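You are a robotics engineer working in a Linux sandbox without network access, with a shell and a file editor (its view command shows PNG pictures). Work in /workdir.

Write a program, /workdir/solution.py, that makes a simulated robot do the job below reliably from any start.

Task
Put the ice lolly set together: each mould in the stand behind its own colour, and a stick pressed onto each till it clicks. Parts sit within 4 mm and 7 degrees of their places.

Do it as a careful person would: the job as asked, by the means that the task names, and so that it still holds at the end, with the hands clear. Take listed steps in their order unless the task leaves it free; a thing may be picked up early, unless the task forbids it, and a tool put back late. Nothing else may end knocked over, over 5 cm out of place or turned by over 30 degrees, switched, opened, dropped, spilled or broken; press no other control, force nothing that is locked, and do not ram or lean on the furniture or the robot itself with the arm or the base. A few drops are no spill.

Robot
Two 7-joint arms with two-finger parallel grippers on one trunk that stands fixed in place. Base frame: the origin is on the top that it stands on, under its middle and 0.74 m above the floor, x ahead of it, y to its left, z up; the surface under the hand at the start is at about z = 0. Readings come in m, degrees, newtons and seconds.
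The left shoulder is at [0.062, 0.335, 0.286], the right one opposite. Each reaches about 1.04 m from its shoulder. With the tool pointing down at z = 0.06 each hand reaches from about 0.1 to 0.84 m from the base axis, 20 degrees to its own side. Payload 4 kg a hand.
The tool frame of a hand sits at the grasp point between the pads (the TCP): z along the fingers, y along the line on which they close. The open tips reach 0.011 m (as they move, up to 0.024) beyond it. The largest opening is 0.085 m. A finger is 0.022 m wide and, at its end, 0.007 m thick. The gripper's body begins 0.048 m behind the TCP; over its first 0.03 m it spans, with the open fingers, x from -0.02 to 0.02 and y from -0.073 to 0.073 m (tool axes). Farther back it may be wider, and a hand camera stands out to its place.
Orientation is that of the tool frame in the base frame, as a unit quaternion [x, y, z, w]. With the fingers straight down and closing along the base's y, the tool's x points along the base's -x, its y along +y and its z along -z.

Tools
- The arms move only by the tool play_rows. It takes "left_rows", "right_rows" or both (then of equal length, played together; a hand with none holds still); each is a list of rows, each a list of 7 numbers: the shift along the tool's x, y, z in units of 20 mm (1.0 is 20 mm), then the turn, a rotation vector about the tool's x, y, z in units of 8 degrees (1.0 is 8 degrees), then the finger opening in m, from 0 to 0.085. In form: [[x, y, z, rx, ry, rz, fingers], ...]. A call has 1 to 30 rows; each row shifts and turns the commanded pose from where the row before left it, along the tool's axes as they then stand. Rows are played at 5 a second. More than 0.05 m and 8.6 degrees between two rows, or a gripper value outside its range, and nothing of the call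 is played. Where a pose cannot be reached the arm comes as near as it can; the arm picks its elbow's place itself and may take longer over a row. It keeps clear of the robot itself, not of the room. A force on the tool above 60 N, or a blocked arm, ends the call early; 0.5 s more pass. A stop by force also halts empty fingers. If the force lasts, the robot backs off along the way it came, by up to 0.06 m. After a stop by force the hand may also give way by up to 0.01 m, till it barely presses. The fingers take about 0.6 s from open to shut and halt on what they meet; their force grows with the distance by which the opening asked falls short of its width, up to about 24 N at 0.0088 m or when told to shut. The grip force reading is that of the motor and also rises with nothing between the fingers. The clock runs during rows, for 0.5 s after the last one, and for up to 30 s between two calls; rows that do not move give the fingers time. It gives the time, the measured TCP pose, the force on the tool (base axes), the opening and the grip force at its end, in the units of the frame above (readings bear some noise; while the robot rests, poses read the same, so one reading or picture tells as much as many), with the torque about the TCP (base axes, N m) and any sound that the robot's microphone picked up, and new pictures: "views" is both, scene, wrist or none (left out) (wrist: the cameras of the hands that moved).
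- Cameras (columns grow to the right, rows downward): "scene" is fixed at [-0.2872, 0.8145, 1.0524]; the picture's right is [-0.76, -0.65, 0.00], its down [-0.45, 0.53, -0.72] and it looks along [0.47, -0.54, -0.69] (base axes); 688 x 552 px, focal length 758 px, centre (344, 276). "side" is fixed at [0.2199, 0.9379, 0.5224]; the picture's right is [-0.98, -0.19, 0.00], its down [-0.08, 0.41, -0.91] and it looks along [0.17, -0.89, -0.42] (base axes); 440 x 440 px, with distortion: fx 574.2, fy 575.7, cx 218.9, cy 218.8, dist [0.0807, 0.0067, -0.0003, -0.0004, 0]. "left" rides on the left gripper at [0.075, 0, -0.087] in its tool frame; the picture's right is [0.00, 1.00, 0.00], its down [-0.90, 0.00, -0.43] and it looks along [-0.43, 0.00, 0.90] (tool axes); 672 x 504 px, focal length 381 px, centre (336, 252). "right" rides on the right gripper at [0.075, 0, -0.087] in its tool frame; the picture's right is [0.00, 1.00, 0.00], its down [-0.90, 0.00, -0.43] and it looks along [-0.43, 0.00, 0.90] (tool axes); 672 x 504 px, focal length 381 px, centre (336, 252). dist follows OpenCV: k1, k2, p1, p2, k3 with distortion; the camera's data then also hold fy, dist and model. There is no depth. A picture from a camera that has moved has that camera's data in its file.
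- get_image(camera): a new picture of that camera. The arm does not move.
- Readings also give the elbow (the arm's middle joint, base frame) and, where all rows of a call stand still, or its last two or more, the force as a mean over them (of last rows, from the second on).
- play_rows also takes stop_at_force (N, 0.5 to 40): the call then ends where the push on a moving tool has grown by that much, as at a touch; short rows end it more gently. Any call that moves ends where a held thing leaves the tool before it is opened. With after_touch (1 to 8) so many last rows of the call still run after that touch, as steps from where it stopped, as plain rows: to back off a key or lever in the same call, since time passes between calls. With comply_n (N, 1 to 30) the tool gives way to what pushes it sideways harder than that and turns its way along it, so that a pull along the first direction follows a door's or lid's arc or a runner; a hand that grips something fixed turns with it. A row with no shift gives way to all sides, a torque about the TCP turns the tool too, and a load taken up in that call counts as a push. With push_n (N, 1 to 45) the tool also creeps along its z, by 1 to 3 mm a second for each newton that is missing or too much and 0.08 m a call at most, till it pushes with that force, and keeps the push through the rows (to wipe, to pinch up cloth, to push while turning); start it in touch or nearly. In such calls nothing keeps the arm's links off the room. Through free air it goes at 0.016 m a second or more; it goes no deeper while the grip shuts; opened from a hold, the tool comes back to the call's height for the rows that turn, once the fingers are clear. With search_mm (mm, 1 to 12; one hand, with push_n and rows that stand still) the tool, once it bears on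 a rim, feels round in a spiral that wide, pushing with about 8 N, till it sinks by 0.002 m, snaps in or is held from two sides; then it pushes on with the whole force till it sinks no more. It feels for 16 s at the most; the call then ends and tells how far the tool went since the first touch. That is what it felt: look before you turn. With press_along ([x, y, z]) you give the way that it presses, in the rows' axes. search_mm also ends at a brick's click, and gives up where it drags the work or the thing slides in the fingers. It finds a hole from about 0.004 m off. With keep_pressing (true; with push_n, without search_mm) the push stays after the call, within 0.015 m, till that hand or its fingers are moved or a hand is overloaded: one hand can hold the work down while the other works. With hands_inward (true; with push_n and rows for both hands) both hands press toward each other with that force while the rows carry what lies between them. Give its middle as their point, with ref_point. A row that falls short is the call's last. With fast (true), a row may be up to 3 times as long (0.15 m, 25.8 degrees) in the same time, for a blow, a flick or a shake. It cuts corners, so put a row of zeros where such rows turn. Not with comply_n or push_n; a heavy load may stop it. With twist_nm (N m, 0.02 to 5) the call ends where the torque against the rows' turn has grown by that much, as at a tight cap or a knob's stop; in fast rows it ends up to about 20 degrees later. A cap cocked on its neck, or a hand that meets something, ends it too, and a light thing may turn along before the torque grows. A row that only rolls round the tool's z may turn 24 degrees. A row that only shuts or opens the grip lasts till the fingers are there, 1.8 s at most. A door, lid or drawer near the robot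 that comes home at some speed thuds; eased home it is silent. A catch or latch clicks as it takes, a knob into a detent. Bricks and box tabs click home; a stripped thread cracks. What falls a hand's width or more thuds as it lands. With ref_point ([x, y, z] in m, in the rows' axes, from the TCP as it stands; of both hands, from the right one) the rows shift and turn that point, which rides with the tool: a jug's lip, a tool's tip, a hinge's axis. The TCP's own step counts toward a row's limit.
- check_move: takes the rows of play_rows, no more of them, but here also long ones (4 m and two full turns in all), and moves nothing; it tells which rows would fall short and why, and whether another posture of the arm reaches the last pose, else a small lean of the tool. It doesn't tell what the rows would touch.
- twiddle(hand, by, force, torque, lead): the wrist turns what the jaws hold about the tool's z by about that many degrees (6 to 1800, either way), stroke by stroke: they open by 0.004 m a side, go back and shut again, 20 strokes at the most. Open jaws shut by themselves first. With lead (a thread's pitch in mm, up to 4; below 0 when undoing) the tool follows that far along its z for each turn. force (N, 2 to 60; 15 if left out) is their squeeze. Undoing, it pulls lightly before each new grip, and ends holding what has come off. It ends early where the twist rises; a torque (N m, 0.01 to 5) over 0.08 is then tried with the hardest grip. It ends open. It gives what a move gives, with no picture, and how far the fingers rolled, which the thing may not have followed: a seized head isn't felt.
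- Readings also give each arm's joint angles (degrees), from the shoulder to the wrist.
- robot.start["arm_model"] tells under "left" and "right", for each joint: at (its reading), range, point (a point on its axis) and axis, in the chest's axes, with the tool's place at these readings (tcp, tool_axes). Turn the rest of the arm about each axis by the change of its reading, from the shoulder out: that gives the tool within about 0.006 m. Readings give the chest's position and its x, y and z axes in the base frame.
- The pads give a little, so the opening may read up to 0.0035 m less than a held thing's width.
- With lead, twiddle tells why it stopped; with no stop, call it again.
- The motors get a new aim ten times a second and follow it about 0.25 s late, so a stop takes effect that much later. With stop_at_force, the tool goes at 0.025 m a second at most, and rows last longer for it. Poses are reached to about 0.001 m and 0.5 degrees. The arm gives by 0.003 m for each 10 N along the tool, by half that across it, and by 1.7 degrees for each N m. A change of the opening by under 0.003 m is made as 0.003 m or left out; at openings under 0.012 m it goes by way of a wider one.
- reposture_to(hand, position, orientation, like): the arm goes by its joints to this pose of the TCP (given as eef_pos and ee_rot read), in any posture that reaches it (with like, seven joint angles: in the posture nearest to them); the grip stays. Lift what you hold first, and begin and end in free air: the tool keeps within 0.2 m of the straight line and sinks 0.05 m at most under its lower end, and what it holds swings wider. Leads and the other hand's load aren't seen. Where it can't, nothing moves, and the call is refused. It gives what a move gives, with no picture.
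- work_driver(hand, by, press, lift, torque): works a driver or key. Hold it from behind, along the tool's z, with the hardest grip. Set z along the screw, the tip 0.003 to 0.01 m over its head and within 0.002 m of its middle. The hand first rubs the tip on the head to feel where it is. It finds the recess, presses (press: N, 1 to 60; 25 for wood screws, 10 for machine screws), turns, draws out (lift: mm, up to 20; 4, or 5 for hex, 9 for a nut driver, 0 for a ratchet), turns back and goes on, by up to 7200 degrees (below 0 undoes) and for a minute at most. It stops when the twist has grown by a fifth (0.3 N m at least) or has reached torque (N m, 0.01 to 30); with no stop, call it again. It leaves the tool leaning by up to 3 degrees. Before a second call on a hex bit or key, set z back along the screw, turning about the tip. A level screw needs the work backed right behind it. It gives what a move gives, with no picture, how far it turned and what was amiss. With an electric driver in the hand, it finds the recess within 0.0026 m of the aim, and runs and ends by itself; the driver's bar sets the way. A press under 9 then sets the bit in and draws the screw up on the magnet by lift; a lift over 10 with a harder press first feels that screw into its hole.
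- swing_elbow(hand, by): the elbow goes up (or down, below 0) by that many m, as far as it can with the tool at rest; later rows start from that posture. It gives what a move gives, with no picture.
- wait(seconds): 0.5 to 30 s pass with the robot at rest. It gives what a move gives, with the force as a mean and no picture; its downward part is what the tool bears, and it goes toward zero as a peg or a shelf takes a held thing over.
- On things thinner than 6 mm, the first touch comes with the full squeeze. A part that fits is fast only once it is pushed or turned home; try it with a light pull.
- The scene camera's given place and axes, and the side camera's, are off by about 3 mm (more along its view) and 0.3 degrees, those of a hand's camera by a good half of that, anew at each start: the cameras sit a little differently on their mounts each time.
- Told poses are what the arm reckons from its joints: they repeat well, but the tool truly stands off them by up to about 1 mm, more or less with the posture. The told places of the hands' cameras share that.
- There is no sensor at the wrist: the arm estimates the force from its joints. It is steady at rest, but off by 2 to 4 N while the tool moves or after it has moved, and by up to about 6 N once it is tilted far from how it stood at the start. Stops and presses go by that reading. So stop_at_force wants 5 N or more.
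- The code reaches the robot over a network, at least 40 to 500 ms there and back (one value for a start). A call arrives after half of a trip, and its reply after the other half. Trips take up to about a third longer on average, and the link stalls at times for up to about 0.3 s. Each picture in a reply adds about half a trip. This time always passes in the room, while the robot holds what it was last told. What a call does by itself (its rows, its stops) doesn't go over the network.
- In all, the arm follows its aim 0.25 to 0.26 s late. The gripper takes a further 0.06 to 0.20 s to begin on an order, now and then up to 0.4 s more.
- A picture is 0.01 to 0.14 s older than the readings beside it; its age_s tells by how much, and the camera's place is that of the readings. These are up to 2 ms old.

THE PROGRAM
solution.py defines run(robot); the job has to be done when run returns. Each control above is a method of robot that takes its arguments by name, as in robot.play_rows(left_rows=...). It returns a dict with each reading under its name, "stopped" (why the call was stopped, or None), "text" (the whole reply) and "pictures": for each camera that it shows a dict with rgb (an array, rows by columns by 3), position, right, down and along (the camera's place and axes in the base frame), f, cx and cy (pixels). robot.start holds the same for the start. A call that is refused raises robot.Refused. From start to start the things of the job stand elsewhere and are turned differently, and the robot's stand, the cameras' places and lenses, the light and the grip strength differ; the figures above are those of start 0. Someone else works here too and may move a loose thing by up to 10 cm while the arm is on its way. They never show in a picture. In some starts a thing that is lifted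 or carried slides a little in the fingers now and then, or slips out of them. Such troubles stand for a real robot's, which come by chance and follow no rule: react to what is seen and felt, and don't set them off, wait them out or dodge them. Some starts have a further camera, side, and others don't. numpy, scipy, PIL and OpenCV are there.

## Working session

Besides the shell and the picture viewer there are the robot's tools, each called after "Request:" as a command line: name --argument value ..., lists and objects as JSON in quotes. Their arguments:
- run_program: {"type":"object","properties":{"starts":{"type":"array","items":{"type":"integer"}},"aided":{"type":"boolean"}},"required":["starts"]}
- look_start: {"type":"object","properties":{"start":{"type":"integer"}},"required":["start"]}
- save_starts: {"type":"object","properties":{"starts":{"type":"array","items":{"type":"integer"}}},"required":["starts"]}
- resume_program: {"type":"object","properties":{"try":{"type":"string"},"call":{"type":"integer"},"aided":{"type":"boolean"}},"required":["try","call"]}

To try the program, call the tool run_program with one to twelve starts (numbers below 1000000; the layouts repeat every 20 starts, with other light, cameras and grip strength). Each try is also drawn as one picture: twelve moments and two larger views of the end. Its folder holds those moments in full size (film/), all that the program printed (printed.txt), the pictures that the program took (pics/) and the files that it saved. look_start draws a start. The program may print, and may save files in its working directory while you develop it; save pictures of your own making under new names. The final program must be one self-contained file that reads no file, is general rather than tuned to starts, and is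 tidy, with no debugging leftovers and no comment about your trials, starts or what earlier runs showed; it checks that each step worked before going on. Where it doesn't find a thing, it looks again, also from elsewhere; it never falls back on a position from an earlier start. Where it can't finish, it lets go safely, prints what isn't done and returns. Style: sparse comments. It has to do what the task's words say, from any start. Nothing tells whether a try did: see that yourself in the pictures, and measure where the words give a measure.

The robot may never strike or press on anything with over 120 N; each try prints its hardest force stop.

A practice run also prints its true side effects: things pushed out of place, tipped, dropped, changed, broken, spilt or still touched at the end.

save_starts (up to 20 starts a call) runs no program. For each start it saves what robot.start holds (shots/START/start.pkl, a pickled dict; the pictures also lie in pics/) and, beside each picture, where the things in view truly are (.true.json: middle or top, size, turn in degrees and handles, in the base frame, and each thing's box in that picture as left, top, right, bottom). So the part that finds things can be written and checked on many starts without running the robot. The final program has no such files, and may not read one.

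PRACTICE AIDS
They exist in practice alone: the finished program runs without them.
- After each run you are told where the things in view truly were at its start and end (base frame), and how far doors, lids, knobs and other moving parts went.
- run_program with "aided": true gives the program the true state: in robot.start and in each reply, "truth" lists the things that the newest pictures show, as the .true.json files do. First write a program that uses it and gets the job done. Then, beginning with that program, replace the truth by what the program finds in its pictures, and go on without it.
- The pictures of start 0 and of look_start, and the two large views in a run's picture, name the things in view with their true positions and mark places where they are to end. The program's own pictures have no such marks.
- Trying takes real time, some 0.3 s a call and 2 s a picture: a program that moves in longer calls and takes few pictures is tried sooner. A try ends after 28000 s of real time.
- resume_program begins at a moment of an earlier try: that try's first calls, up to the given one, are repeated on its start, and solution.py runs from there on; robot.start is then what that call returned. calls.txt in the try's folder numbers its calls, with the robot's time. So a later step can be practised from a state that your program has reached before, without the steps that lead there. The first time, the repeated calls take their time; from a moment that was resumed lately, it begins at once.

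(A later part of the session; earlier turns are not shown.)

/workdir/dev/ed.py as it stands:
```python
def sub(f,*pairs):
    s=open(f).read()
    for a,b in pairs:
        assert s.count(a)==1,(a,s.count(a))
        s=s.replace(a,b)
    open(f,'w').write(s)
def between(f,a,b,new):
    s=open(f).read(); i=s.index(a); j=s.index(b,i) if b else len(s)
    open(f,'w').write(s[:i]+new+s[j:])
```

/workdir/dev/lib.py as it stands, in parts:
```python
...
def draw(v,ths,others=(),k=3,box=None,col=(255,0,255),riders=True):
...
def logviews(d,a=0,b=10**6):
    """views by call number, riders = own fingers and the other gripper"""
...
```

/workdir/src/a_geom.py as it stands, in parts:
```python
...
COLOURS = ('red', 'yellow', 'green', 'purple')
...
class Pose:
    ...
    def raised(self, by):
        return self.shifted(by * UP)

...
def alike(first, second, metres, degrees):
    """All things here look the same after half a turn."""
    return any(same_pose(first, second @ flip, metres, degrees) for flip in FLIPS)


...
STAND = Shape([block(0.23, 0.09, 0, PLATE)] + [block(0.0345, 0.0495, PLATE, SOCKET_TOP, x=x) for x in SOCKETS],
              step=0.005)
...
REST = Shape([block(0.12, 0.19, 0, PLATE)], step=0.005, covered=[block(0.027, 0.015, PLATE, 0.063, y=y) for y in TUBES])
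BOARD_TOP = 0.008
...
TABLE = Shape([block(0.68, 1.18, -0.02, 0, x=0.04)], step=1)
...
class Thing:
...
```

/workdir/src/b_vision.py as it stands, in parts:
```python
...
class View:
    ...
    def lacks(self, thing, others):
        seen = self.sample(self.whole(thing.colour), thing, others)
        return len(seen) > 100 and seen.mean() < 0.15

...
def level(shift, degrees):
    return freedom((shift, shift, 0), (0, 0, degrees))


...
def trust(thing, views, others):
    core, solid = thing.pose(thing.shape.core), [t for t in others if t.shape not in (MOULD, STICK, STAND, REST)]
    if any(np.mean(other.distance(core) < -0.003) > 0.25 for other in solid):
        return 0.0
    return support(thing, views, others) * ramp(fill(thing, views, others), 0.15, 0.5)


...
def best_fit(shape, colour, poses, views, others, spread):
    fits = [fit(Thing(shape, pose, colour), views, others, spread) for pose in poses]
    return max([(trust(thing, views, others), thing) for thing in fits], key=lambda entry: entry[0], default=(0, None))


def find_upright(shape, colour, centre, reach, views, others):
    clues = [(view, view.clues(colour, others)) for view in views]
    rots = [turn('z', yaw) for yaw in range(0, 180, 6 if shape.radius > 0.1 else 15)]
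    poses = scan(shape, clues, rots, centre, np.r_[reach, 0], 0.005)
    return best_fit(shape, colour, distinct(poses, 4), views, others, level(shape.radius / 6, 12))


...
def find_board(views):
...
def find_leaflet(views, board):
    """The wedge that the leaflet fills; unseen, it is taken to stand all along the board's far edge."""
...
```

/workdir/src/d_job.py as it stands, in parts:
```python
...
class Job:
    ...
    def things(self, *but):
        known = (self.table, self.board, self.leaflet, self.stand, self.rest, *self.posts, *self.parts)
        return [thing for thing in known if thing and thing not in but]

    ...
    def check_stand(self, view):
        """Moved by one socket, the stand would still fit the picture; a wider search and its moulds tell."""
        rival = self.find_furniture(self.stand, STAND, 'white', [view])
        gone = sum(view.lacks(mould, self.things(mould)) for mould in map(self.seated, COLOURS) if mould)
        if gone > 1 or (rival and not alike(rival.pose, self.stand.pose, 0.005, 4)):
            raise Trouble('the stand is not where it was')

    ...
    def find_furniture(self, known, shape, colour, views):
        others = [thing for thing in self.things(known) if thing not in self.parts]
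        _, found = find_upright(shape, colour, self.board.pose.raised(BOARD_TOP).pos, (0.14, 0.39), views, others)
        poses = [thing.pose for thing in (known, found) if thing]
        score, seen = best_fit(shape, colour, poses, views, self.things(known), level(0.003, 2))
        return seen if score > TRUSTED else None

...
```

```bash
cd /workdir && sed -n 290,580p src/d_job.py; cat dev/harness.py; cat dev/verdict.py
```

```text
                   *(gap(gripper(backed(tool, by), opening), others) for by in (0, 0.025, 0.055)))

    def plan_pick(self, part):
        options = [(grasp.cost + self.failures[hand, grasp] + 1.2 * (lean(tool) / 40) ** 1.5 + hand.strain(tool)
                    + 2 * norm(tool.pos - hand.shoulder), hand, grasp)
                   for grasp in GRASPS[part.shape] if lean(tool := part.pose @ grasp.pose) < 48 for hand in self.hands]
        best = np.inf, None
        for cost, hand, grasp in sorted(options, key=lambda option: option[0]):
            if cost >= best[0]:
                break
            if hand.strain(backed(part.pose @ grasp.pose, 0.055)) == np.inf:
                continue
            for spare, extra in ((0.022, 0), (0.011, 0.4)):
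                room = self.room(part, grasp, grasp.width + spare)
                total = cost + extra + 0.6 * ramp(-room, -0.006, -0.002) if room > 0.002 else np.inf
                if total < best[0] and grasp.from_top:
                    total += min(self.placing(hand, part, grasp.pose, grasp.width)[0], 5)
                elif total < best[0]:
                    total += min([4, *takeovers(part.at(grasp.pose.inv()), grasp.width).values()])
                if total < best[0]:
                    best = total, (hand, grasp, grasp.width + spare)
        return best[1]

    def plan_meeting(self, giver, taker):
        """Where both hands meet so that the taker gets the part from its top."""
        load, options = giver.load, []
        for grasp, cost in takeovers(load, giver.width).items():
            if self.placing(taker, load, grasp.pose, grasp.width)[1] is None:
                continue
            relative = load.pose @ grasp.pose
            middle, across = unit(UP + relative.rot[:, 2]), unit(UP - relative.rot[:, 2])
            level_out = np.array([np.cross(across, middle), across, middle])
            for heading, pitch, bias, y, z in MEETINGS:
                facing = turn('ZYX', (heading, pitch, bias)) @ turn('z', 90 + 90 * giver.outward) @ DOWN
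                tool = Pose((0.35, y, z), facing @ level_out)
                strain = giver.strain(tool) + max(taker.strain(backed(tool @ relative, by)) for by in (0, 0.06))
                options.append((cost + strain + 5 * z + (abs(heading) + abs(pitch) + abs(bias)) / 150, tool, grasp))
        for cost, tool, grasp in sorted(options, key=lambda option: option[0])[:300]:
            movers = giver.body(tool) + gripper(tool @ load.pose @ grasp.pose, 0.06)
            if cost < np.inf and gap(movers, self.things()) > 0.02:
                return tool, grasp
        return None

    def plan_stroke(self, part, contact, way):
        """A hand, and the two poses between which its shut fingertips pass through the contact."""
        others, options = self.things(part), []
        if min(thing.distance(contact - 0.022 * way + 0.01 * UP) for thing in others) < 0.009:
            return None
        for tilt, heading, yaw in STROKES:
            rot = turn('ZYZ', (heading, tilt, yaw - heading)) @ DOWN
            start, end = (backed(Pose(contact + by * way, rot), tip_reach(0)) for by in (-0.022, 0.035))
            options += [(hand.strain(backed(start, 0.05)) + hand.strain(backed(end, 0.05)) + tilt / 20
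                         + 2 * norm(contact - hand.shoulder), hand, start, end) for hand in self.hands]
        for cost, hand, start, end in sorted(options, key=lambda option: option[0]):
            if (cost < np.inf and all(gap(gripper(backed(start, by), 0), [part, *others]) > 0.0025 for by in (0, 0.03))
                    and all(gap(gripper(tool, 0), others) > 0.0025 for tool in glide(start, end, 0.02))):
                return hand, start, end
        return None

    def plan_shove(self, part):
        """A stroke that shoves a part toward open space."""
        others = self.things(part, self.table, self.board)
        middle = np.r_[part.pose.pos[:2], max(part.pose.pos[2] - 0.008, BOARD_TOP + PLATE + 0.005)]

        def gain(way):
            gaps = [gap([part.at(part.pose.shifted(by * way + 0.003 * UP))], others) for by in (0.01, 0.02, 0.045)]
            return gaps[-1] + 3 * min(gaps) - 0.1 * abs((middle + 0.045 * way - self.board.pose.pos)[0])

        for way in sorted((turn('z', yaw)[:, 0] for yaw in range(0, 360, 15)), key=gain, reverse=True)[:16]:
            for offset in (0, 0.012, -0.012, 0.024, -0.024):
                line = middle + offset * np.cross(UP, way) + np.arange(-0.06, 0.04, 0.002)[:, None] * way
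                inside = line[part.distance(line + 0.004 * UP) < 0.001]
                if stroke := len(inside) > 1 and self.plan_stroke(part, inside[0], way):
                    return stroke
        return None

    # ---- handling

    def close_on(self, hand, part, grasp):
        tool = part.pose @ grasp.pose
        hand.shift(backed(tool, 0.045))
        if hand.feel(tool, 8) and norm(hand.tool.pos - tool.pos) > 0.004:
            hand.shift(backed(tool, 0.055))
            raise Trouble('the fingers met something on their way')
        opening = hand.opening
        hand.set_fingers(0)
        if not max(grasp.width - 0.005, 0.0007) < hand.width < grasp.width + 0.004:
            hand.set_fingers(max(opening, hand.width + 0.008))
            hand.shift(backed(tool, 0.055))
            raise Trouble('the fingers missed the part')
        hand.load, hand.load_width, self.failures[hand] = part.at(grasp.pose.inv()), hand.width, 0

    def pick(self, part, hand, grasp, opening):
        self.failures[hand, grasp] += 0.5
        hand.opening = opening
        self.travel(hand, backed(part.pose @ grasp.pose, 0.055))
        view = self.look(hand)
        if self.host(part):  # white on white from above, so the stand tells its place
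            self.refresh(self.stand, view, level(0.005, 4))
        else:
            self.refresh(part, view, level(0.006, 10))
        if any(view.lacks(p, self.things(p)) for p in self.parts if p.shape is MOULD and not self.seated(p.colour)):
            raise Trouble('a mould is not where it was')
        if self.room(part, grasp, opening) < 0.0005:
            raise Trouble('no room for the fingers')
        self.close_on(hand, part, grasp)
        self.parts.remove(part)
        self.failures[hand, grasp] -= 0.5 if grasp.from_top else 0.2

    def shove(self, hand, start, end):
        self.failures['shove'] += 1
        hand.opening = 0.0
        self.travel(hand, backed(start, 0.05))
        if not hand.feel(start):
            hand.feel(end, 10)
        hand.shift(backed(hand.tool.shifted(0.1 * (start.pos - end.pos)), 0.06))
        raise Trouble('a part had to be pushed clear')

    def hand_over(self, giver, tool, grasp):
        taker = self.other(giver)
        self.travel(giver, tool)
        self.measure_load(giver, self.look(giver))
        taker.opening = grasp.width + 0.022
        part = giver.carried(giver.tool)[0]
        ready = backed(part.pose @ grasp.pose, 0.055)
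        taker.go(self.route(taker, backed(ready, 0.04)) + glide(backed(ready, 0.04), ready, 0.02))
        try:
            self.refresh(part, self.look(taker).without_loads(), freedom(0.006, 4))
            self.close_on(taker, part, grasp)
        except Trouble:
            taker.shift(backed(ready, 0.04))
            raise
        giver.release()
        giver.shift(backed(giver.tool, 0.08))
        self.park(giver)

    def aim(self, hand, base):
        """The nearer of the two tool poses that seat the held part."""
        return min((self.seat(hand.load, base) @ flip @ hand.load.pose.inv() for flip in FLIPS),
                   key=lambda pose: norm(rotvec(pose.rot.T @ hand.tool.rot)))

    def line_up(self, hand, base, height):
        """Looks at the held part and its place, and brings the part to this height above it."""
        for _ in range(4):
            view = self.look(hand)
            self.measure_load(hand, view)
            self.refresh(base, view, level(0.005, 4))
            if base is self.stand:
                self.check_stand(view)
            tool = self.aim(hand, base)
            settled = same_pose(hand.tool, tool.raised(height), 0.006, 4)
            hand.shift(tool.raised(max(height, hand.above(tool))))
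            if hand.above(tool) > height + 0.003:
                hand.feel(tool.raised(height))
            if settled:
                return tool
        raise Trouble('the part cannot be lined up with its place')

    def seat_mould(self, hand, tool):
        hand.feel(tool.raised(-0.008), 6)
        if hand.above(tool) > 0.003:
            hand.press(10, search_mm=4)
        return hand.above(tool) < 0.003

    def seat_stick(self, hand, tool, colour):
        hand.heard = ''
        hand.feel(tool.raised(-0.005), 6)
        if 0.012 < hand.above(tool) < BLADE_IN:
            hand.feel(tool.raised(-0.005), 18)
        if 'snap' in hand.heard:
            hand.press(15)
        elif hand.above(tool) < BLADE_IN:
            hand.press(30, search_mm=3)
        home = hand.above(tool) < 0.003
        if 'snap' not in hand.heard and home:
            hand.press(45)
        self.pressed[colour] += 2 if 'snap' in hand.heard else int(home)
        return home or 'snap' in hand.heard

    def reseat(self, hand, mould):
        """Straightens a stick where it stands in a mould, and presses it home."""
        tool = self.aim(hand, mould)
        hand.shift(hand.tool.raised(0.01))
        hand.feel(tool.raised(max(hand.above(tool), 0.012)), 12)
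        return self.seat_stick(hand, tool, mould.colour)

    def insert(self, hand, base, tool):
        """Brings the held part into its place; tells whether it went all the way."""
        is_mould = hand.load.shape is MOULD
        height = 0.053 if is_mould else 0.07
        tops = [p.top for p in self.parts if p.shape is MOULD or norm(p.pose.pos[:2] - tool.pos[:2]) < 0.15]
        clear = (SET_HEIGHT if self.missing() else max(tops, default=0)) + 0.015
        self.travel(hand, tool.raised(max(height, clear - hand.carried(tool)[0].foot)))
        for _ in range(3):
            tool = self.line_up(hand, base, height)
            home = self.seat_mould(hand, tool) if is_mould else self.seat_stick(hand, tool, base.colour)
            if home or self.host(*hand.carried(hand.tool)):
                return home
            hand.shift(tool.raised(height))
        raise Trouble('the part does not go into its place')

    def place(self, hand, base, tool=None):
        home = self.insert(hand, base, tool) if tool else self.reseat(hand, base)
        part = hand.load.at(self.seat(hand.load, base))
        hand.release()
        self.parts.append(part)
        hand.shift(hand.tool.raised(0.06))
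        if not (home and self.confirm(part, [self.look(hand)], freedom(0.002, 2))):
            raise Trouble('the part is not seen in its place')

    def set_down(self, hand):
        """Puts the held part on a free spot of the board."""
        held = hand.carried(hand.tool)[0]
        low = hand.tool.raised(BOARD_TOP - held.foot)
        spots = self.board.pose(grid(np.linspace(-0.09, 0.09, 7), np.linspace(-0.34, 0.34, 23), [0]))
        tools = [low.shifted((spot - held.pose.pos) * [1, 1, 0]) for spot in spots]
        others = self.things(self.board, self.table)
        tool = max((t for t in tools if hand.strain(t) + hand.strain(t.raised(SET_HEIGHT)) < np.inf), default=low,
                   key=lambda t: gap(hand.body(t.raised(0.01)), others, 0.05) - 0.03 * norm(t.pos - low.pos))
        self.travel(hand, tool.raised(SET_HEIGHT))
        hand.feel(tool.raised(-0.01), 6)
        self.parts += hand.carried(hand.tool)
        hand.release()
        hand.shift(backed(hand.tool, 0.06))

    def deliver(self, hand):
        part = hand.carried(hand.tool)[0]
        self.failures[hand] += 1
        if mould := self.host(part):
            return self.place(hand, mould)
        if self.failures[hand] <= 3 and self.seat_is_free(part):
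            if tool := self.placing(hand, part, hand.load.pose.inv(), hand.width)[1]:
                return self.place(hand, self.base_for(part), tool)
            if meeting := self.plan_meeting(hand, self.other(hand)):
                return self.hand_over(hand, *meeting)
        self.set_down(hand)
        raise Trouble('the part had to be put down')

    def step(self):
        """Does the next thing; tells whether there was one."""
        for hand in self.hands:
            if hand.load:
                self.deliver(hand)
                return True
        loose = [p for p in self.parts if p not in [*map(self.seated, COLOURS), *map(self.capped, COLOURS)]]
        loose.sort(key=lambda p: (p.pose.tilt < 5, norm(p.pose.pos - self.stand.pose.pos)))
        moulds = [p for p in loose if p.shape is MOULD]
        for group in (moulds, loose):
            ready = [p for p in group if self.seat_is_free(p)]
            in_the_way = [p for p in loose if gap([p], [self.stand], 0.1) < 0.06] if group else []
            for part in ready or in_the_way:
                if plan := self.plan_pick(part):
                    self.pick(part, *plan)
                    return True
            for part in ready or in_the_way:
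                if plan := self.failures['shove'] < 6 and self.plan_shove(part):
                    self.shove(*plan)
        return False

    def do(self):
        for _ in range(20):
            try:
                self.survey()
                if not self.step():
                    return
                while self.step():
                    pass
            except (Trouble, self.robot.Refused) as trouble:
                print(f'Looking again: {trouble}.')

    def finish(self):
        for hand in self.hands:
            with suppress(Trouble, self.robot.Refused):
                if hand.load:
                    self.set_down(hand)
            with suppress(Trouble, self.robot.Refused):
                self.park(hand)
        print('Not done: ' + '; '.join(self.undone()) + '.' if self.undone() else 'The set is put together.')


def run(robot):
    job = Job(robot)
    try:
        job.do()
    finally:
        job.finish()


# ================= dev harness =================
import pickle, time, traceback, zlib
DROPS = __DROPS__
_out = None
def T(*a):
    print(*a, file=_out, flush=True)
def fmt(p): return f"({p.pos[0]:.4f},{p.pos[1]:.4f},{p.pos[2]:.4f}) yaw {p.yaw:.0f} tilt {p.tilt:.0f}"
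class Proxy:
    def __init__(s, robot):
        s.r, s.start, s.Refused, s.log = robot, robot.start, robot.Refused, []
        s.last = robot.start; s.truth = None; s.drops = 0; s.job = None; s.cpu = 0
        s.rng = np.random.default_rng(zlib.crc32(b''.join(p['rgb'].tobytes() for p in robot.start['pictures'].values())))
    def __getattr__(s, name):
        def call(**kw):
            try: reply = s.inject(kw) if name == 'play_rows' else getattr(s.r, name)(**kw)
            except s.Refused as e:
                s.log.append((name, kw, str(e))); T('   refused', name, str(e)[:150]); raise
            keep = dict(reply)
            if keep.get('pictures'):
                keep['pictures'] = {k: {**p, 'rgb': cv2.imencode('.png', p['rgb'])[1]} for k, p in keep['pictures'].items()}
            s.log.append((name, kw, keep))
            if 'clock' in reply: s.last = reply
            if name == 'get_image': s.truth = reply.get('truth')
            extra = {k: v for k, v in reply.items() if k == 'heard' or 'short' in k}
            if (reply.get('stopped') and 'changed by as' not in reply['stopped']) or (extra and 'snap' not in str(extra)): T(f"   [{len(s.log)}]", name, str(reply.get('stopped'))[:70], str(extra)[:200])
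            return reply
        return call
    def inject(s, kw):
        side = 'left' if 'left_rows' in kw else 'right'; rows = kw[side + '_rows']
        hand = s.job.hands[side == 'right']
        far = norm(np.array(rows)[:, :3]).sum() * 0.02
        if s.drops < DROPS and hand.load and len(kw) == 2 and far > 0.2 and s.rng.random() < 0.3:
            j = int(s.rng.integers(4, len(rows) - 1)); s.drops += 1
            rows = [list(r) for r in rows[:j + 2]]
            for r in rows[-3:]: r[6] = min(0.085, hand.width + 0.014)
            s.r.play_rows(**{side + '_rows': rows}, views='none')
            reply = s.r.play_rows(**{side + '_rows': [[0] * 7]}, views='none')
            T('   INJECTED DROP'); reply['stopped'] = 'the held thing left the tool'
            return reply
        return s.r.play_rows(**kw)
def versus(robot, thing):
    key = {MOULD: thing.colour + ' lolly', STICK: 'lolly stick', STAND: 'stand', REST: 'rest'}[thing.shape]
    c = thing.pose.pos + UP * {STAND: 0.023, REST: 0.031}.get(thing.shape, 0)
    ts = [t for n, k, r in robot.log[-12:] if isinstance(r, dict) for t in r.get('truth') or [] if key in t['name']][::-1]
    if not ts: return ''
    t = min(ts, key=lambda t: round(norm(c - t['centre']), 3))
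    return f"err {((c - t['centre']) * 1e3).round(1)} tilt {t['tilt']}" + (f" dyaw {wrap(thing.pose.yaw - t['yaw'], 180):.1f}" if t['tilt'] < 10 else '')
def traced(cls, name, robot, before=None, after=None):
    f = getattr(cls, name)
    def g(self, *a, **k):
        t0 = time.process_time()
        if before: T(f"{robot.last['clock']:.0f}s [{len(robot.log)}] {name}", before(self, *a))
        try: r = f(self, *a, **k)
        except Exception as e:
            if not getattr(e, 'told', 0): T(f'  !! [{len(robot.log)}]', name, repr(e)); e.told = 1
            raise
        if after: T(f'  [{len(robot.log)}] {name} {time.process_time() - t0:.1f}s', after(self, r, *a))
        return r
    setattr(cls, name, g)
def instrument(robot):
    global best_fit
    plain, scores = best_fit, []
    def best_fit(*a):
        r = plain(*a); scores.append(round(float(r[0]), 2)); return r
    def pop():
        r = list(scores); scores.clear(); return r
    joints = lambda h: np.round(h.reading[h.side + '_joint angles']).astype(int)
    traced(Job, 'recognise', robot, after=lambda j, r, v: f"views {len(v)} spots {len(r)} order {j.order and ''.join(c[0] for c in j.order)} {pop()}" + ''.join(
        f"\n      {t.colour} {fmt(t.pose)} {versus(robot, t)}" for t in [j.stand, j.rest, *j.parts] if t and t.pose.tilt > 4) + f" parts {len(j.parts)}")
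    traced(Job, 'pick', robot, before=lambda j, p, h, g, o: f"{p.colour} {h.side} w {g.width:.3f} cost {g.cost:.1f} top {g.from_top} lean {lean(p.pose @ g.pose):.0f} open {o:.3f}",
           after=lambda j, r, p, h, g, o: f"w {h.width} {joints(h)}")
    traced(Job, 'refresh', robot, after=lambda j, r, t, *a: f"{t.colour} {pop()} {versus(robot, t)}")
    traced(Job, 'measure_load', robot, after=lambda j, r, h, v: f"{(h.load.pose.pos * 1e3).round(1)} {pop()} {versus(robot, h.carried(h.tool)[0])}")
    traced(Job, 'confirm', robot)
    traced(Job, 'place', robot, before=lambda j, h, *a: f"{h.load.colour} {h.side}", after=lambda j, r, h, *a: f"{pop()} {versus(robot, j.parts[-1])} {joints(h)}")
    traced(Job, 'seat_mould', robot, after=lambda j, r, h, t: f"{r} dz {(h.tool.pos - t.pos) * 1e3}")
    traced(Job, 'seat_stick', robot, after=lambda j, r, h, t, c: f"{r} dz {(h.tool.pos - t.pos) * 1e3} {h.heard}")
    traced(Job, 'plan_meeting', robot, after=lambda j, r, *a: r and f"{fmt(r[0])}")
    traced(Job, 'plan_pick', robot, after=lambda j, r, p: f"{p.colour} {bool(r)}")
    traced(Job, 'hand_over', robot, before=lambda j, h, *a: h.side, after=lambda j, r, h, *a: f"{joints(h)} {joints(j.other(h))}")
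    traced(Job, 'plan_shove', robot, after=lambda j, r, p: f"{p.colour} " + (f"{r[0].side} {fmt(r[1])} {(r[2].pos - r[1].pos) * 1e3}" if r else 'None'))
    traced(Job, 'shove', robot)
    traced(Job, 'set_down', robot, before=lambda j, h: h.side)
    for n in ('route', 'survey', 'close_on', 'line_up'): traced(Job, n, robot)
    traced(Hand, 'go', robot)
def run(robot):
    global _out
    _out = open('trace.txt', 'w'); np.set_printoptions(precision=1, suppress=True)
    robot = Proxy(robot); instrument(robot)
    if 'arm_model' not in robot.start:
        robot.start = {'arm_model': {'left': {'point': [[0.06, 0.33, -0.1283]]}, 'right': {'point': [[0.06, -0.33, -0.1283]]}}, **robot.start}
    try:
        job = robot.job = Job(robot)
        job.do(); job.finish(); T('END', job.undone(), robot.last['clock'], 'cpu', round(time.process_time()))
    except Exception:
        T(traceback.format_exc()); print('CRASH', traceback.format_exc()[-300:])
    finally:
        pickle.dump((dict(robot.start), robot.log), open('log.pkl', 'wb'))
# one line per harness run: judged from the last truths in the log
import sys,pickle,re,numpy as np
for d in sys.argv[1:]:
    t=open(d+'/trace.txt').read()
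    print(d[5:], 'inj',t.count('INJECTED'),'real',len(re.findall(r'stopped in row.*left the tool',t)),'handovers',len(re.findall(r'hand_over \d',t)), re.findall(r'END.*',t), [x[:70] for x in re.findall(r'!! (.*)',t) if 'slipped' not in x], re.findall(r'\[\d+\] seat_\w+ \S+ False',t))
```

```bash
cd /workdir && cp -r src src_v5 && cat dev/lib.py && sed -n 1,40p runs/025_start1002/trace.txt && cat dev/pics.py
```

```text
import sys,glob,pickle,json,time,os; sys.path.insert(0,'.')
for f in sorted(glob.glob('src/[a-d]*.py')): exec(compile(open(f).read(),f,'exec'))
from dev.tools import cam,montage,rect3
np.set_printoptions(precision=4,suppress=True,linewidth=170)
def tool(r,side): return Pose(r[side+'_eef_pos'],Rotation.from_quat(r[side+'_ee_rot']).as_matrix())
def told(c): return Pose(c['position'],Rotation.from_matrix(np.column_stack([c['right'],c['down'],c['along']])).as_matrix())
def grip(r,side): return Thing(gripper_shape(round(r[side+'_width']*1000)),tool(r,side),'black')
def mkview(c,r,side,off=(0,0,0)):
    return View(c,told(c).shifted(tool(r,side).rot@np.array(off)),[grip(r,side)])
def things(T,all=False):
    out=[]
    for t in T:
        n=t['name']; c=np.array(t['centre']); R=turn('z',t['yaw'])
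        if t['tilt']>3 and not all: continue
        if 'mould' in n: out.append(Thing(MOULD,Pose(c,R),n.split()[0]))
        elif n=='lolly stick': out.append(Thing(STICK,Pose(c,R),'white'))
        elif 'stand' in n: out.append(Thing(STAND,Pose([*c[:2],0.008],R),'white'))
        elif 'rest' in n: out.append(Thing(REST,Pose([*c[:2],0.008],R),'light'))
    return out
def draw(v,ths,others=(),k=3,box=None,col=(255,0,255),riders=True):
    im=cv2.resize(v.rgb.astype(np.uint8),None,fx=k,fy=k,interpolation=cv2.INTER_CUBIC)
    for t in ths:
        s=t.shape; sight=t.pose.local(v.camera.pos)-s.points
        a,b=(sight*s.first).sum(1)>0,(sight*s.second).sum(1)>0
        i=np.flatnonzero((a!=b)|(a&b&s.sharp))
        if riders: i=i[v.sees(t.pose(s.points[i]),[o for o in [*others,*ths] if o is not t])]
        i=i[~t.hides(v.camera.pos,t.pose(s.points[i]),-0.0003)]
        i=i[v.covers(v.project(t.pose(s.points[i])),-5)]
        for p,q in zip(v.project(t.pose(s.points[i]-s.spans[i]*.3)),v.project(t.pose(s.points[i]+s.spans[i]*.3))):
            cv2.line(im,tuple(np.rint(((p+.5)*k-.5)*16).astype(int).tolist()),tuple(np.rint(((q+.5)*k-.5)*16).astype(int).tolist()),col,1,cv2.LINE_AA,4)
    if box: im=im[int(box[1]*k):int(box[3]*k),int(box[0]*k):int(box[2]*k)]
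    return im
NOM=Pose((0.0751,0,-0.0878),Rotation.from_matrix([[0,-.9031,-.4295],[1,0,0],[0,-.4295,.9031]]).as_matrix())
PADS=Shape(pad_solids(0.0853,0,0.0015)+pad_solids(0.0853,0.0015,0.0067),step=0.0015)
def calib(c):
    t=fit(Thing(PADS,Pose(),'black'),[View(c,NOM,[])],[],freedom(0.005,0)); return NOM.shifted(-t.pose.pos)
def load(f,mode='cam'):
    L=pickle.load(open(f,'rb')); M={}; out=[]
    for n,side,g,r in L:
        if side not in('left','right'): continue
        c=cam(g)
        if side not in M: M[side]=calib(c)
        tp=told(c)@NOM.inv() if mode=='cam' else tool(r,side)
        v=View(c,tp@M[side],[Thing(gripper_shape(round(r[side+'_width']*1000)),tp,'black')])
        v.tool,v.name,v.side,v.truth,v.r=tp,n,side,g['truth'],r
        out.append(v)
    return out

def readlog(d):
    st,L=pickle.load(open(d+'/log.pkl','rb'))
    for n,kw,r in L:
        if isinstance(r,dict) and r.get('pictures'):
            for p in r['pictures'].values(): p['rgb']=cv2.imdecode(p['rgb'],1)
    return st,L
def logviews(d,a=0,b=10**6):
    """views by call number, riders = own fingers and the other gripper"""
    st,L=readlog(d); last=st; M={}; out={}
    for i,(n,kw,r) in enumerate(L,1):
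        if not isinstance(r,dict): continue
        if 'clock' in r: last=r
        if n=='get_image':
            s=kw['camera']; c=r['pictures'][s]; o='right' if s=='left' else 'left'
            if s not in M: M[s]=calib(c)
            if a<=i<=b:
                v=View(c,tool(last,s)@M[s],[grip(last,s),*gripper(tool(last,o),last[o+'_width'])])
                v.tool,v.side,v.truth,v.r=tool(last,s),s,r.get('truth',[]),last; out[i]=v
    return out
class Replay:
    class Refused(Exception): pass
    def __init__(s,d,upto=10**6): s.start,s.L=readlog(d); s.i=0; s.upto=upto
    def __getattr__(s,name):
        def call(**kw):
            if s.i>=min(s.upto,len(s.L)): raise StopIteration
            n,k,r=s.L[s.i]; s.i+=1
            assert n==name,(s.i,n,name)
            if isinstance(r,str): raise s.Refused(r)
            return r
        return call
  [9] recognise 3.6s views 4 spots 0 order rygp [0.58, 0.58, 0.64, 0.63, 0.49, 0.52, 0.51, 0.52, 0.0, 0.1, 0.1, 0.15, 0.6, 0.54, 0.6, 0.55] parts 8
  [9] plan_pick 0.2s yellow True
24s [9] pick yellow left w 0.043 cost 0.4 top True lean 10 open 0.065
  [12] refresh 0.0s yellow [0.65] err [-0.3 -0.1  0. ] tilt 0 dyaw -0.4
  [15] pick 0.2s w 0.0423 [ 14  21 -12 137   7  33  -8]
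44s [15] place yellow left
  [17] measure_load 0.1s [ 5.  -0.1 32.9] [0.63, 0.64] err [0.5 0.4 1.1] tilt 0 dyaw 0.2
  [17] refresh 0.0s white [0.63] err [-0.6  0.3  0. ] tilt 0 dyaw 0.5
  [20] measure_load 0.1s [ 4.8 -0.  33.1] [0.63, 0.63, 0.64, 0.66] err [ 0.4 -0.1  0.9] tilt 0 dyaw -0.4
  [20] refresh 0.0s white [0.58] err [-0.9  0.   0. ] tilt 0 dyaw 0.4
  !! [20] line_up Trouble('the stand is not where it was')
  [29] recognise 3.1s views 4 spots 0 order rygp [0.58, 0.58, 0.56, 0.56, 0.63, 0.69, 0.48, 0.51, 0.49, 0.51, 0.0, 0.09, 0.1, 0.13, 0.51, 0.57, 0.5] parts 7
71s [29] place yellow left
  [32] measure_load 0.1s [ 5.  -0.1 32.9] [0.63, 0.63] err [-0.1  0.2  0.3] tilt 0 dyaw 0.1
  [32] refresh 0.0s white [0.62] err [-0.8  0.3  0. ] tilt 0 dyaw 0.4
  [35] measure_load 0.1s [ 4.8 -0.  33.1] [0.62, 0.62, 0.64, 0.66] err [0.3 0.8 0.8] tilt 0 dyaw -0.3
  [35] refresh 0.0s white [0.55] err [-0.8  0.4  0. ] tilt 0 dyaw 0.5
  [37] seat_mould 0.0s True dz [-0.4 -0.4  0.6]
  [40] place 1.0s [0.55, 0.55, 0.75] err [ 0.3  0.2 -0. ] tilt 0 dyaw -0.5 [ 32  20 -11 116  -6  49 -56]
  [40] plan_pick 0.2s purple True
97s [40] pick purple left w 0.028 cost 0.0 top True lean 0 open 0.050
  [42] refresh 0.0s purple [0.67] err [-0.3  0.2  0. ] tilt 0 dyaw 0.2
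  [45] pick 0.1s w 0.0271 [ 10  22  -5 131   4  27 -18]
107s [45] place purple left
  [47] measure_load 0.1s [ 0.6  0.  35. ] [0.59, 0.62] err [-0.2 -0.4  0.3] tilt 0 dyaw 0.6
  [47] refresh 0.0s white [0.6] err [-0.1  0.2  0. ] tilt 0 dyaw 0.5
  [50] measure_load 0.1s [ 0.6 -0.  35. ] [0.54, 0.6, 0.59, 0.62] err [-0.4 -0.2  0.5] tilt 0 dyaw 0.6
  [50] refresh 0.0s white [0.58] err [-0.3 -0.1  0. ] tilt 0 dyaw 0.4
  [52] seat_mould 0.0s True dz [ 0.4 -0.9  0.4]
  [55] place 1.1s [0.52, 0.58, 0.73] err [-0.4  0.2 -0. ] tilt 0 dyaw 0.4 [ 18  24 -22 110  12  48  27]
  [55] plan_pick 0.0s green True
126s [55] pick green left w 0.028 cost 0.0 top True lean 20 open 0.050
  [57] refresh 0.0s green [0.64] err [-0.9 -0.2 -0. ] tilt 0 dyaw -0.0
  [60] pick 0.1s w 0.0271 [ -3  24   2 136   2  41   3]
137s [60] place green left
  [62] measure_load 0.1s [10.9 -0.2 33.4] [0.58, 0.68] err [-0.4 -0.1  0.7] tilt 1 dyaw -0.4
  [62] refresh 0.0s white [0.51] err [0.  0.5 0. ] tilt 0 dyaw 0.6
  [65] measure_load 0.1s [11.  -0.2 33.4] [0.37, 0.5, 0.6, 0.66] err [0.2 0.3 0.7] tilt 1 dyaw -0.4
  [65] refresh 0.0s white [0.41] err [-0.1  0.5  0. ] tilt 0 dyaw 0.5
  [67] seat_mould 0.0s True dz [0.2 1.  0.5]
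# pics.py RUN i j k ... : montage of logged pictures, cropped round the picture's middle
import sys,pickle,cv2,numpy as np
st,L=pickle.load(open(sys.argv[1]+'/log.pkl','rb'))
idx=[i for i,(n,k,r) in enumerate(L,1) if n=='get_image']
ims=[]
for a in map(int,sys.argv[2:]):
    i=max(j for j in idx if j<=a); p=list(L[i-1][2]['pictures'].values())[0]
    im=cv2.imdecode(p['rgb'],1)[...,::-1].copy(); cv2.putText(im,str(i),(5,25),0,.9,(255,0,255),2); ims.append(im)
while len(ims)%2: ims.append(ims[0]*0)
cv2.imwrite('m0.png',np.vstack([np.hstack(ims[k:k+2]) for k in range(0,len(ims),2)]))
```

```bash
cd /workdir && cat > dev/t1.py <<'E'
from dev.lib import *
V=logviews('runs/025_start1002',9,35)
v=V[20]; T=things(v.truth)
stand=[t for t in T if t.shape is STAND][0]
print([ (t['name'],t['centre']) for t in v.truth])
views=[V[i] for i in V if i<10] 
V0=logviews('runs/025_start1002',0,9)
board=find_board(list(V0.values())); table=Thing(TABLE,board.pose,'ground'); leaf=find_leaflet(list(V0.values()),board)
held=[t for t in T if t.colour=='yellow']
v.riders=v.riders+held
oth=[table,board,leaf]+[t for t in T if t.shape is REST]
s,f=find_upright(STAND,'white',board.pose.raised(BOARD_TOP).pos,(0.14,0.39),[v],oth)
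print(s,f.pose.pos,f.pose.yaw, stand.pose.pos,stand.pose.yaw)
for p in (f.pose,stand.pose):
    s,g=best_fit(STAND,'white',[p],[v],oth,level(.003,2)); print(s,g.pose.pos,g.pose.yaw)
im=draw(v,[f],k=2); cv2.imwrite('m0.png',im[...,::-1])
E
python dev/t1.py
```

```text
[('lolly stand', [0.305, 0.083, 0.031]), ('red lolly mould', [0.345, 0.36, 0.052]), ('yellow lolly mould', [0.278, 0.075, 0.109]), ('green lolly mould', [0.23, 0.35, 0.052]), ('purple lolly mould', [0.35, 0.26, 0.052]), ('lolly stick', [0.22, -0.21, 0.063]), ('lolly stick', [0.267, -0.21, 0.063]), ('lolly stick', [0.313, -0.21, 0.063]), ('lolly stick', [0.36, -0.21, 0.063]), ('teal prep board', [0.29, 0.05, 0.004]), ('stick rest', [0.29, -0.21, 0.039]), ('lolly set leaflet', [0.538, 0.25, 0.133])]
0.5772558836131543 [0.2522 0.0667 0.008 ] 17.407032641191037 [0.305 0.083 0.008] 17.0
0.5773692850124207 [0.2522 0.0667 0.008 ] 17.410299493248914
0.5755005447180802 [0.3041 0.083  0.008 ] 17.411720387765108
```

View /workdir/m0.png

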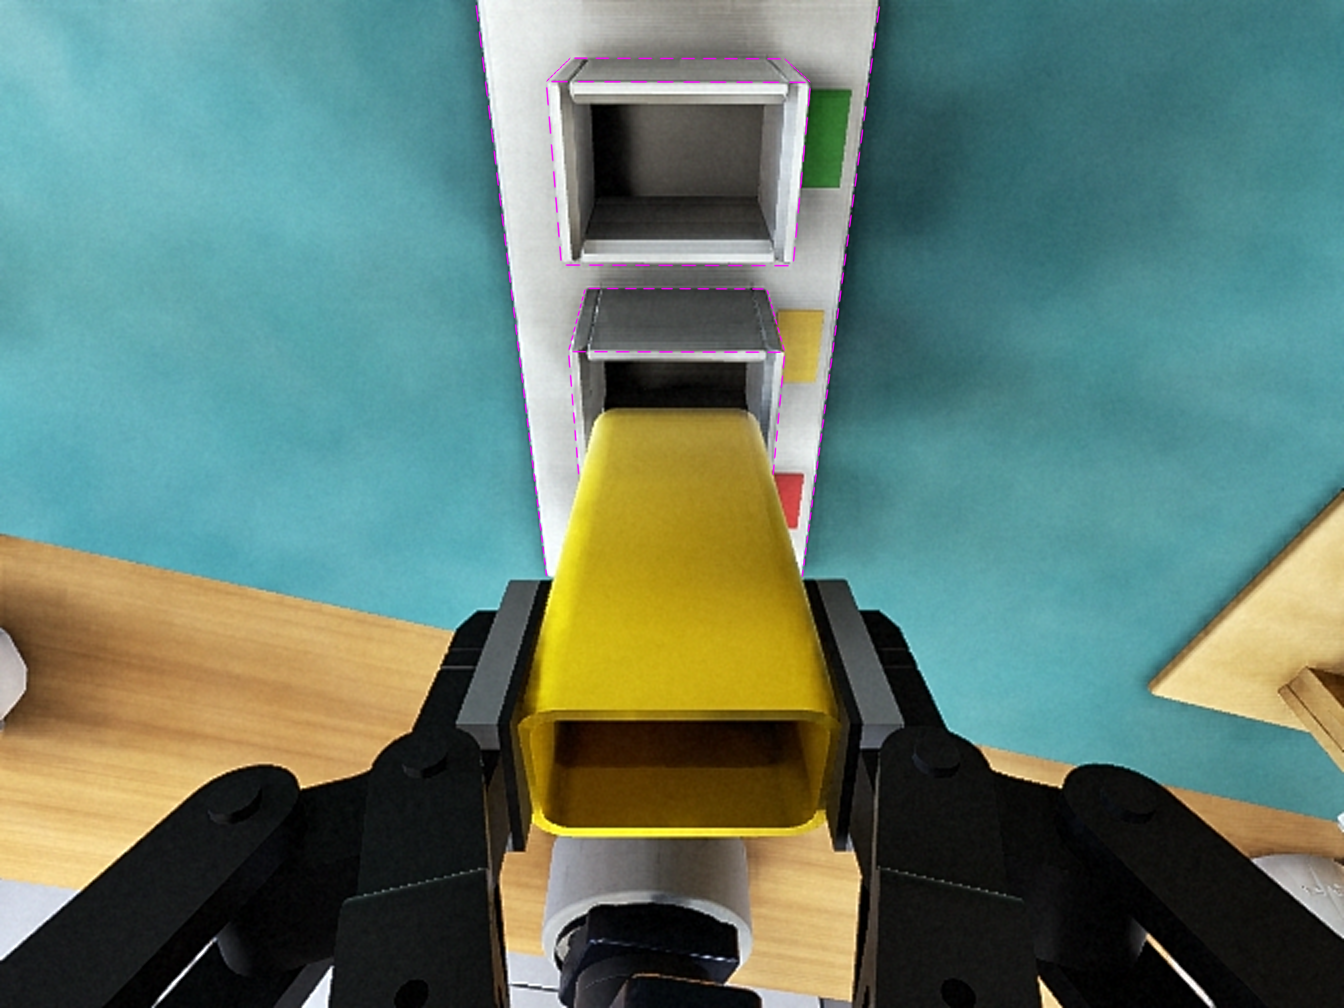

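```bash
cd /workdir && python - <<'E'
exec(open('dev/ed.py').read())
sub('src/d_job.py',("""        rival = self.find_furniture(self.stand, STAND, 'white', [view])
        gone = sum(view.lacks(mould, self.things(mould)) for mould in map(self.seated, COLOURS) if mould)
        if gone > 1 or (rival and not alike(rival.pose, self.stand.pose, 0.005, 4)):
""","""        rival = self.find_furniture(self.stand, STAND, 'white', [view]) or self.stand
        theirs, ours = (trust(stand, [view], self.things(self.stand)) for stand in (rival, self.stand))
        gone = sum(view.lacks(mould, self.things(mould)) for mould in map(self.seated, COLOURS) if mould)
        if gone > 1 or (theirs > ours + 0.02 and not alike(rival.pose, self.stand.pose, 0.005, 4)):
"""))
E
./mk.sh 0
```

```text
(no output)
```

Request:
run_program --starts '[1000,252,259,202,241,238]' --aided true

```text
start 1000: the program ran to its end; ended at 317 s after 146 calls; force stops 0; side effects: none; picture: runs/030_start1000/film.png
truly, at the start (base frame, m): lolly stand middle [0.332, 0.122, 0.031], turned 53.0 degrees; red lolly mould middle [0.395, 0.41, 0.052], turned -90.0 degrees; yellow lolly mould middle [0.271, 0.31, 0.052], turned -19.0 degrees; green lolly mould middle [0.26, 0.393, 0.052], turned 168.0 degrees; purple lolly mould middle [0.4, 0.31, 0.052], turned -90.0 degrees; lolly stick middle [0.27, -0.16, 0.063], turned 0.0 degrees; lolly stick middle [0.317, -0.16, 0.063], turned 0.0 degrees; lolly stick middle [0.363, -0.16, 0.063], turned 0.0 degrees; lolly stick middle [0.41, -0.16, 0.063], turned 0.0 degrees; stick rest middle [0.34, -0.16, 0.039], turned -90.0 degrees; teal prep board middle [0.34, 0.1, 0.004], turned -90.0 degrees; lolly set leaflet middle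 [0.601, 0.285, 0.133], turned -91.0 degrees
truly, at the end (base frame, m): lolly stand middle [0.333, 0.122, 0.031], turned 53.0 degrees; red lolly mould middle [0.284, 0.058, 0.057], turned -127.0 degrees; yellow lolly mould middle [0.317, 0.101, 0.057], turned -127.0 degrees; green lolly mould middle [0.35, 0.144, 0.057], turned 53.0 degrees; purple lolly mould middle [0.381, 0.187, 0.057], turned -127.0 degrees; lolly stick middle [0.35, 0.144, 0.092], turned 53.0 degrees; lolly stick middle [0.284, 0.058, 0.092], turned 53.0 degrees; lolly stick middle [0.317, 0.101, 0.092], turned 54.0 degrees; lolly stick middle [0.381, 0.187, 0.092], turned 53.0 degrees; lolly set leaflet middle [0.601, 0.285, 0.133], turned -91.0 degrees; stick rest middle [0.34, -0.16, 0.039], turned -90.0 degrees
The set is put together.

start 252: the program ran to its end; ended at 316 s after 146 calls; force stops 0; side effects: none; picture: runs/030_start252/film.png
truly, at the start (base frame, m): lolly stand middle [0.337, 0.12, 0.031], turned -161.0 degrees; red lolly mould middle [0.382, 0.353, 0.052], turned -46.0 degrees; yellow lolly mould middle [0.285, 0.25, 0.052], turned -90.0 degrees; green lolly mould middle [0.271, 0.343, 0.052], turned -18.0 degrees; purple lolly mould middle [0.384, 0.275, 0.052], turned -29.0 degrees; lolly stick middle [0.27, -0.21, 0.063], turned 0.0 degrees; lolly stick middle [0.317, -0.21, 0.063], turned 0.0 degrees; lolly stick middle [0.363, -0.21, 0.063], turned 0.0 degrees; lolly stick middle [0.41, -0.21, 0.063], turned 0.0 degrees; stick rest middle [0.34, -0.21, 0.039], turned -90.0 degrees; teal prep board middle [0.34, 0.05, 0.004], turned -90.0 degrees; lolly set leaflet middle [0.588, 0.25, 0.133], turned -90.0 degrees
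truly, at the end (base frame, m): lolly stand middle [0.337, 0.12, 0.031], turned -161.0 degrees; red lolly mould middle [0.415, 0.146, 0.057], turned -161.0 degrees; yellow lolly mould middle [0.363, 0.13, 0.057], turned -161.0 degrees; green lolly mould middle [0.312, 0.113, 0.057], turned -161.0 degrees; purple lolly mould middle [0.261, 0.095, 0.057], turned -162.0 degrees; lolly stick middle [0.312, 0.113, 0.092], turned 18.0 degrees; lolly stick middle [0.415, 0.146, 0.092], turned 19.0 degrees; lolly stick middle [0.363, 0.13, 0.092], turned 18.0 degrees; lolly stick middle [0.261, 0.095, 0.092], turned 19.0 degrees; stick rest middle [0.34, -0.21, 0.039], turned -90.0 degrees; lolly set leaflet middle [0.588, 0.25, 0.133], turned -90.0 degrees
The set is put together.

start 259: the program ran to its end; ended at 384 s after 156 calls; force stops 0; side effects: none; picture: runs/030_start259/film.png
truly, at the start (base frame, m): lolly stand middle [0.275, 0.049, 0.031], turned -90.0 degrees; red lolly mould middle [0.329, 0.359, 0.052], turned -90.0 degrees; yellow lolly mould middle [0.2, 0.257, 0.052], turned 128.0 degrees; green lolly mould middle [0.219, 0.368, 0.052], turned 120.0 degrees; purple lolly mould middle [0.334, 0.259, 0.052], turned -90.0 degrees; lolly stick middle [0.206, -0.211, 0.063], turned 0.0 degrees; lolly stick middle [0.252, -0.211, 0.063], turned 0.0 degrees; lolly stick middle [0.299, -0.211, 0.063], turned 0.0 degrees; lolly stick middle [0.346, -0.211, 0.063], turned 0.0 degrees; lolly set leaflet middle [0.554, 0.284, 0.133], turned -90.0 degrees; stick rest middle [0.276, -0.211, 0.039], turned -90.0 degrees; teal prep board middle [0.275, 0.049, 0.004], turned -90.0 degrees
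truly, at the end (base frame, m): lolly stand middle [0.275, 0.049, 0.031], turned -90.0 degrees; red lolly mould middle [0.275, 0.131, 0.057], turned -90.0 degrees; yellow lolly mould middle [0.276, 0.077, 0.057], turned 90.0 degrees; green lolly mould middle [0.276, 0.023, 0.057], turned 90.0 degrees; purple lolly mould middle [0.275, -0.031, 0.057], turned -90.0 degrees; lolly stick middle [0.276, 0.023, 0.092], turned -90.0 degrees; lolly stick middle [0.275, 0.131, 0.092], turned -90.0 degrees; lolly stick middle [0.276, 0.077, 0.092], turned -90.0 degrees; lolly stick middle [0.275, -0.031, 0.092], turned -90.0 degrees; lolly set leaflet middle [0.554, 0.284, 0.133], turned -90.0 degrees; stick rest middle [0.276, -0.211, 0.039], turned -90.0 degrees
The set is put together.

start 202: the program ran to its end; ended at 364 s after 149 calls; force stops 0; side effects: none; picture: runs/030_start202/film.png
truly, at the start (base frame, m): lolly stand middle [0.305, 0.083, 0.031], turned 17.0 degrees; red lolly mould middle [0.345, 0.36, 0.052], turned -90.0 degrees; yellow lolly mould middle [0.253, 0.243, 0.052], turned -24.0 degrees; green lolly mould middle [0.23, 0.35, 0.052], turned -90.0 degrees; purple lolly mould middle [0.35, 0.26, 0.052], turned -90.0 degrees; lolly stick middle [0.22, -0.21, 0.063], turned 0.0 degrees; lolly stick middle [0.267, -0.21, 0.063], turned 0.0 degrees; lolly stick middle [0.313, -0.21, 0.063], turned 0.0 degrees; lolly stick middle [0.36, -0.21, 0.063], turned 0.0 degrees; lolly set leaflet middle [0.538, 0.25, 0.133], turned -90.0 degrees; stick rest middle [0.29, -0.21, 0.039], turned -90.0 degrees; teal prep board middle [0.29, 0.05, 0.004], turned -90.0 degrees
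truly, at the end (base frame, m): lolly stand middle [0.304, 0.083, 0.031], turned 18.0 degrees; red lolly mould middle [0.227, 0.058, 0.057], turned -163.0 degrees; yellow lolly mould middle [0.278, 0.076, 0.057], turned 18.0 degrees; green lolly mould middle [0.33, 0.092, 0.057], turned -162.0 degrees; purple lolly mould middle [0.381, 0.108, 0.057], turned -162.0 degrees; lolly stick middle [0.381, 0.108, 0.092], turned 17.0 degrees; lolly stick middle [0.278, 0.076, 0.092], turned 17.0 degrees; lolly stick middle [0.227, 0.058, 0.092], turned 17.0 degrees; lolly stick middle [0.33, 0.092, 0.092], turned 18.0 degrees; lolly set leaflet middle [0.538, 0.25, 0.133], turned -90.0 degrees; stick rest middle [0.29, -0.21, 0.039], turned -90.0 degrees
The set is put together.

start 241: the program ran to its end; ended at 365 s after 145 calls; force stops 0; side effects: none; picture: runs/030_start241/film.png
truly, at the start (base frame, m): lolly stand middle [0.317, 0.025, 0.031], turned -82.0 degrees; red lolly mould middle [0.386, 0.301, 0.052], turned 161.0 degrees; yellow lolly mould middle [0.26, 0.205, 0.052], turned -90.0 degrees; green lolly mould middle [0.255, 0.305, 0.052], turned -90.0 degrees; purple lolly mould middle [0.375, 0.215, 0.052], turned -90.0 degrees; lolly stick middle [0.244, -0.255, 0.063], turned 0.0 degrees; lolly stick middle [0.291, -0.255, 0.063], turned 0.0 degrees; lolly stick middle [0.338, -0.255, 0.063], turned 0.0 degrees; lolly stick middle [0.384, -0.255, 0.063], turned 0.0 degrees; lolly set leaflet middle [0.593, 0.208, 0.133], turned -90.0 degrees; stick rest middle [0.314, -0.255, 0.039], turned -90.0 degrees; teal prep board middle [0.315, 0.005, 0.004], turned -90.0 degrees
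truly, at the end (base frame, m): lolly stand middle [0.316, 0.025, 0.031], turned -82.0 degrees; red lolly mould middle [0.304, 0.106, 0.057], turned 98.0 degrees; yellow lolly mould middle [0.312, 0.052, 0.057], turned -82.0 degrees; green lolly mould middle [0.32, -0.001, 0.057], turned -81.0 degrees; purple lolly mould middle [0.327, -0.055, 0.057], turned -82.0 degrees; lolly stick middle [0.327, -0.055, 0.092], turned -82.0 degrees; lolly stick middle [0.312, 0.052, 0.092], turned -82.0 degrees; lolly stick middle [0.304, 0.106, 0.092], turned -82.0 degrees; lolly stick middle [0.32, -0.001, 0.092], turned -82.0 degrees; stick rest middle [0.314, -0.255, 0.039], turned -90.0 degrees; lolly set leaflet middle [0.593, 0.208, 0.133], turned -90.0 degrees
The set is put together.

start 238: the program ran to its end; ended at 319 s after 148 calls; force stops 0; side effects: none; picture: runs/030_start238/film.png
truly, at the start (base frame, m): lolly stand middle [0.329, 0.153, 0.031], turned -3.0 degrees; red lolly mould middle [0.395, 0.41, 0.052], turned -90.0 degrees; yellow lolly mould middle [0.284, 0.283, 0.052], turned 152.0 degrees; green lolly mould middle [0.273, 0.387, 0.052], turned -27.0 degrees; purple lolly mould middle [0.387, 0.294, 0.052], turned -71.0 degrees; lolly stick middle [0.27, -0.16, 0.063], turned 0.0 degrees; lolly stick middle [0.317, -0.16, 0.063], turned 0.0 degrees; lolly stick middle [0.363, -0.16, 0.063], turned 0.0 degrees; lolly stick middle [0.41, -0.16, 0.063], turned 0.0 degrees; lolly set leaflet middle [0.588, 0.3, 0.133], turned -90.0 degrees; stick rest middle [0.34, -0.16, 0.039], turned -90.0 degrees; teal prep board middle [0.34, 0.1, 0.004], turned -90.0 degrees
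truly, at the end (base frame, m): lolly stand middle [0.329, 0.153, 0.031], turned -3.0 degrees; red lolly mould middle [0.249, 0.157, 0.057], turned 177.0 degrees; yellow lolly mould middle [0.303, 0.155, 0.057], turned -3.0 degrees; green lolly mould middle [0.357, 0.152, 0.057], turned 177.0 degrees; purple lolly mould middle [0.411, 0.15, 0.057], turned 177.0 degrees; lolly stick middle [0.357, 0.152, 0.092], turned -4.0 degrees; lolly stick middle [0.249, 0.157, 0.092], turned -3.0 degrees; lolly stick middle [0.303, 0.155, 0.092], turned -4.0 degrees; lolly stick middle [0.411, 0.15, 0.092], turned -3.0 degrees; lolly set leaflet middle [0.588, 0.3, 0.133], turned -90.0 degrees; stick rest middle [0.34, -0.16, 0.039], turned -90.0 degrees
The set is put together.
```

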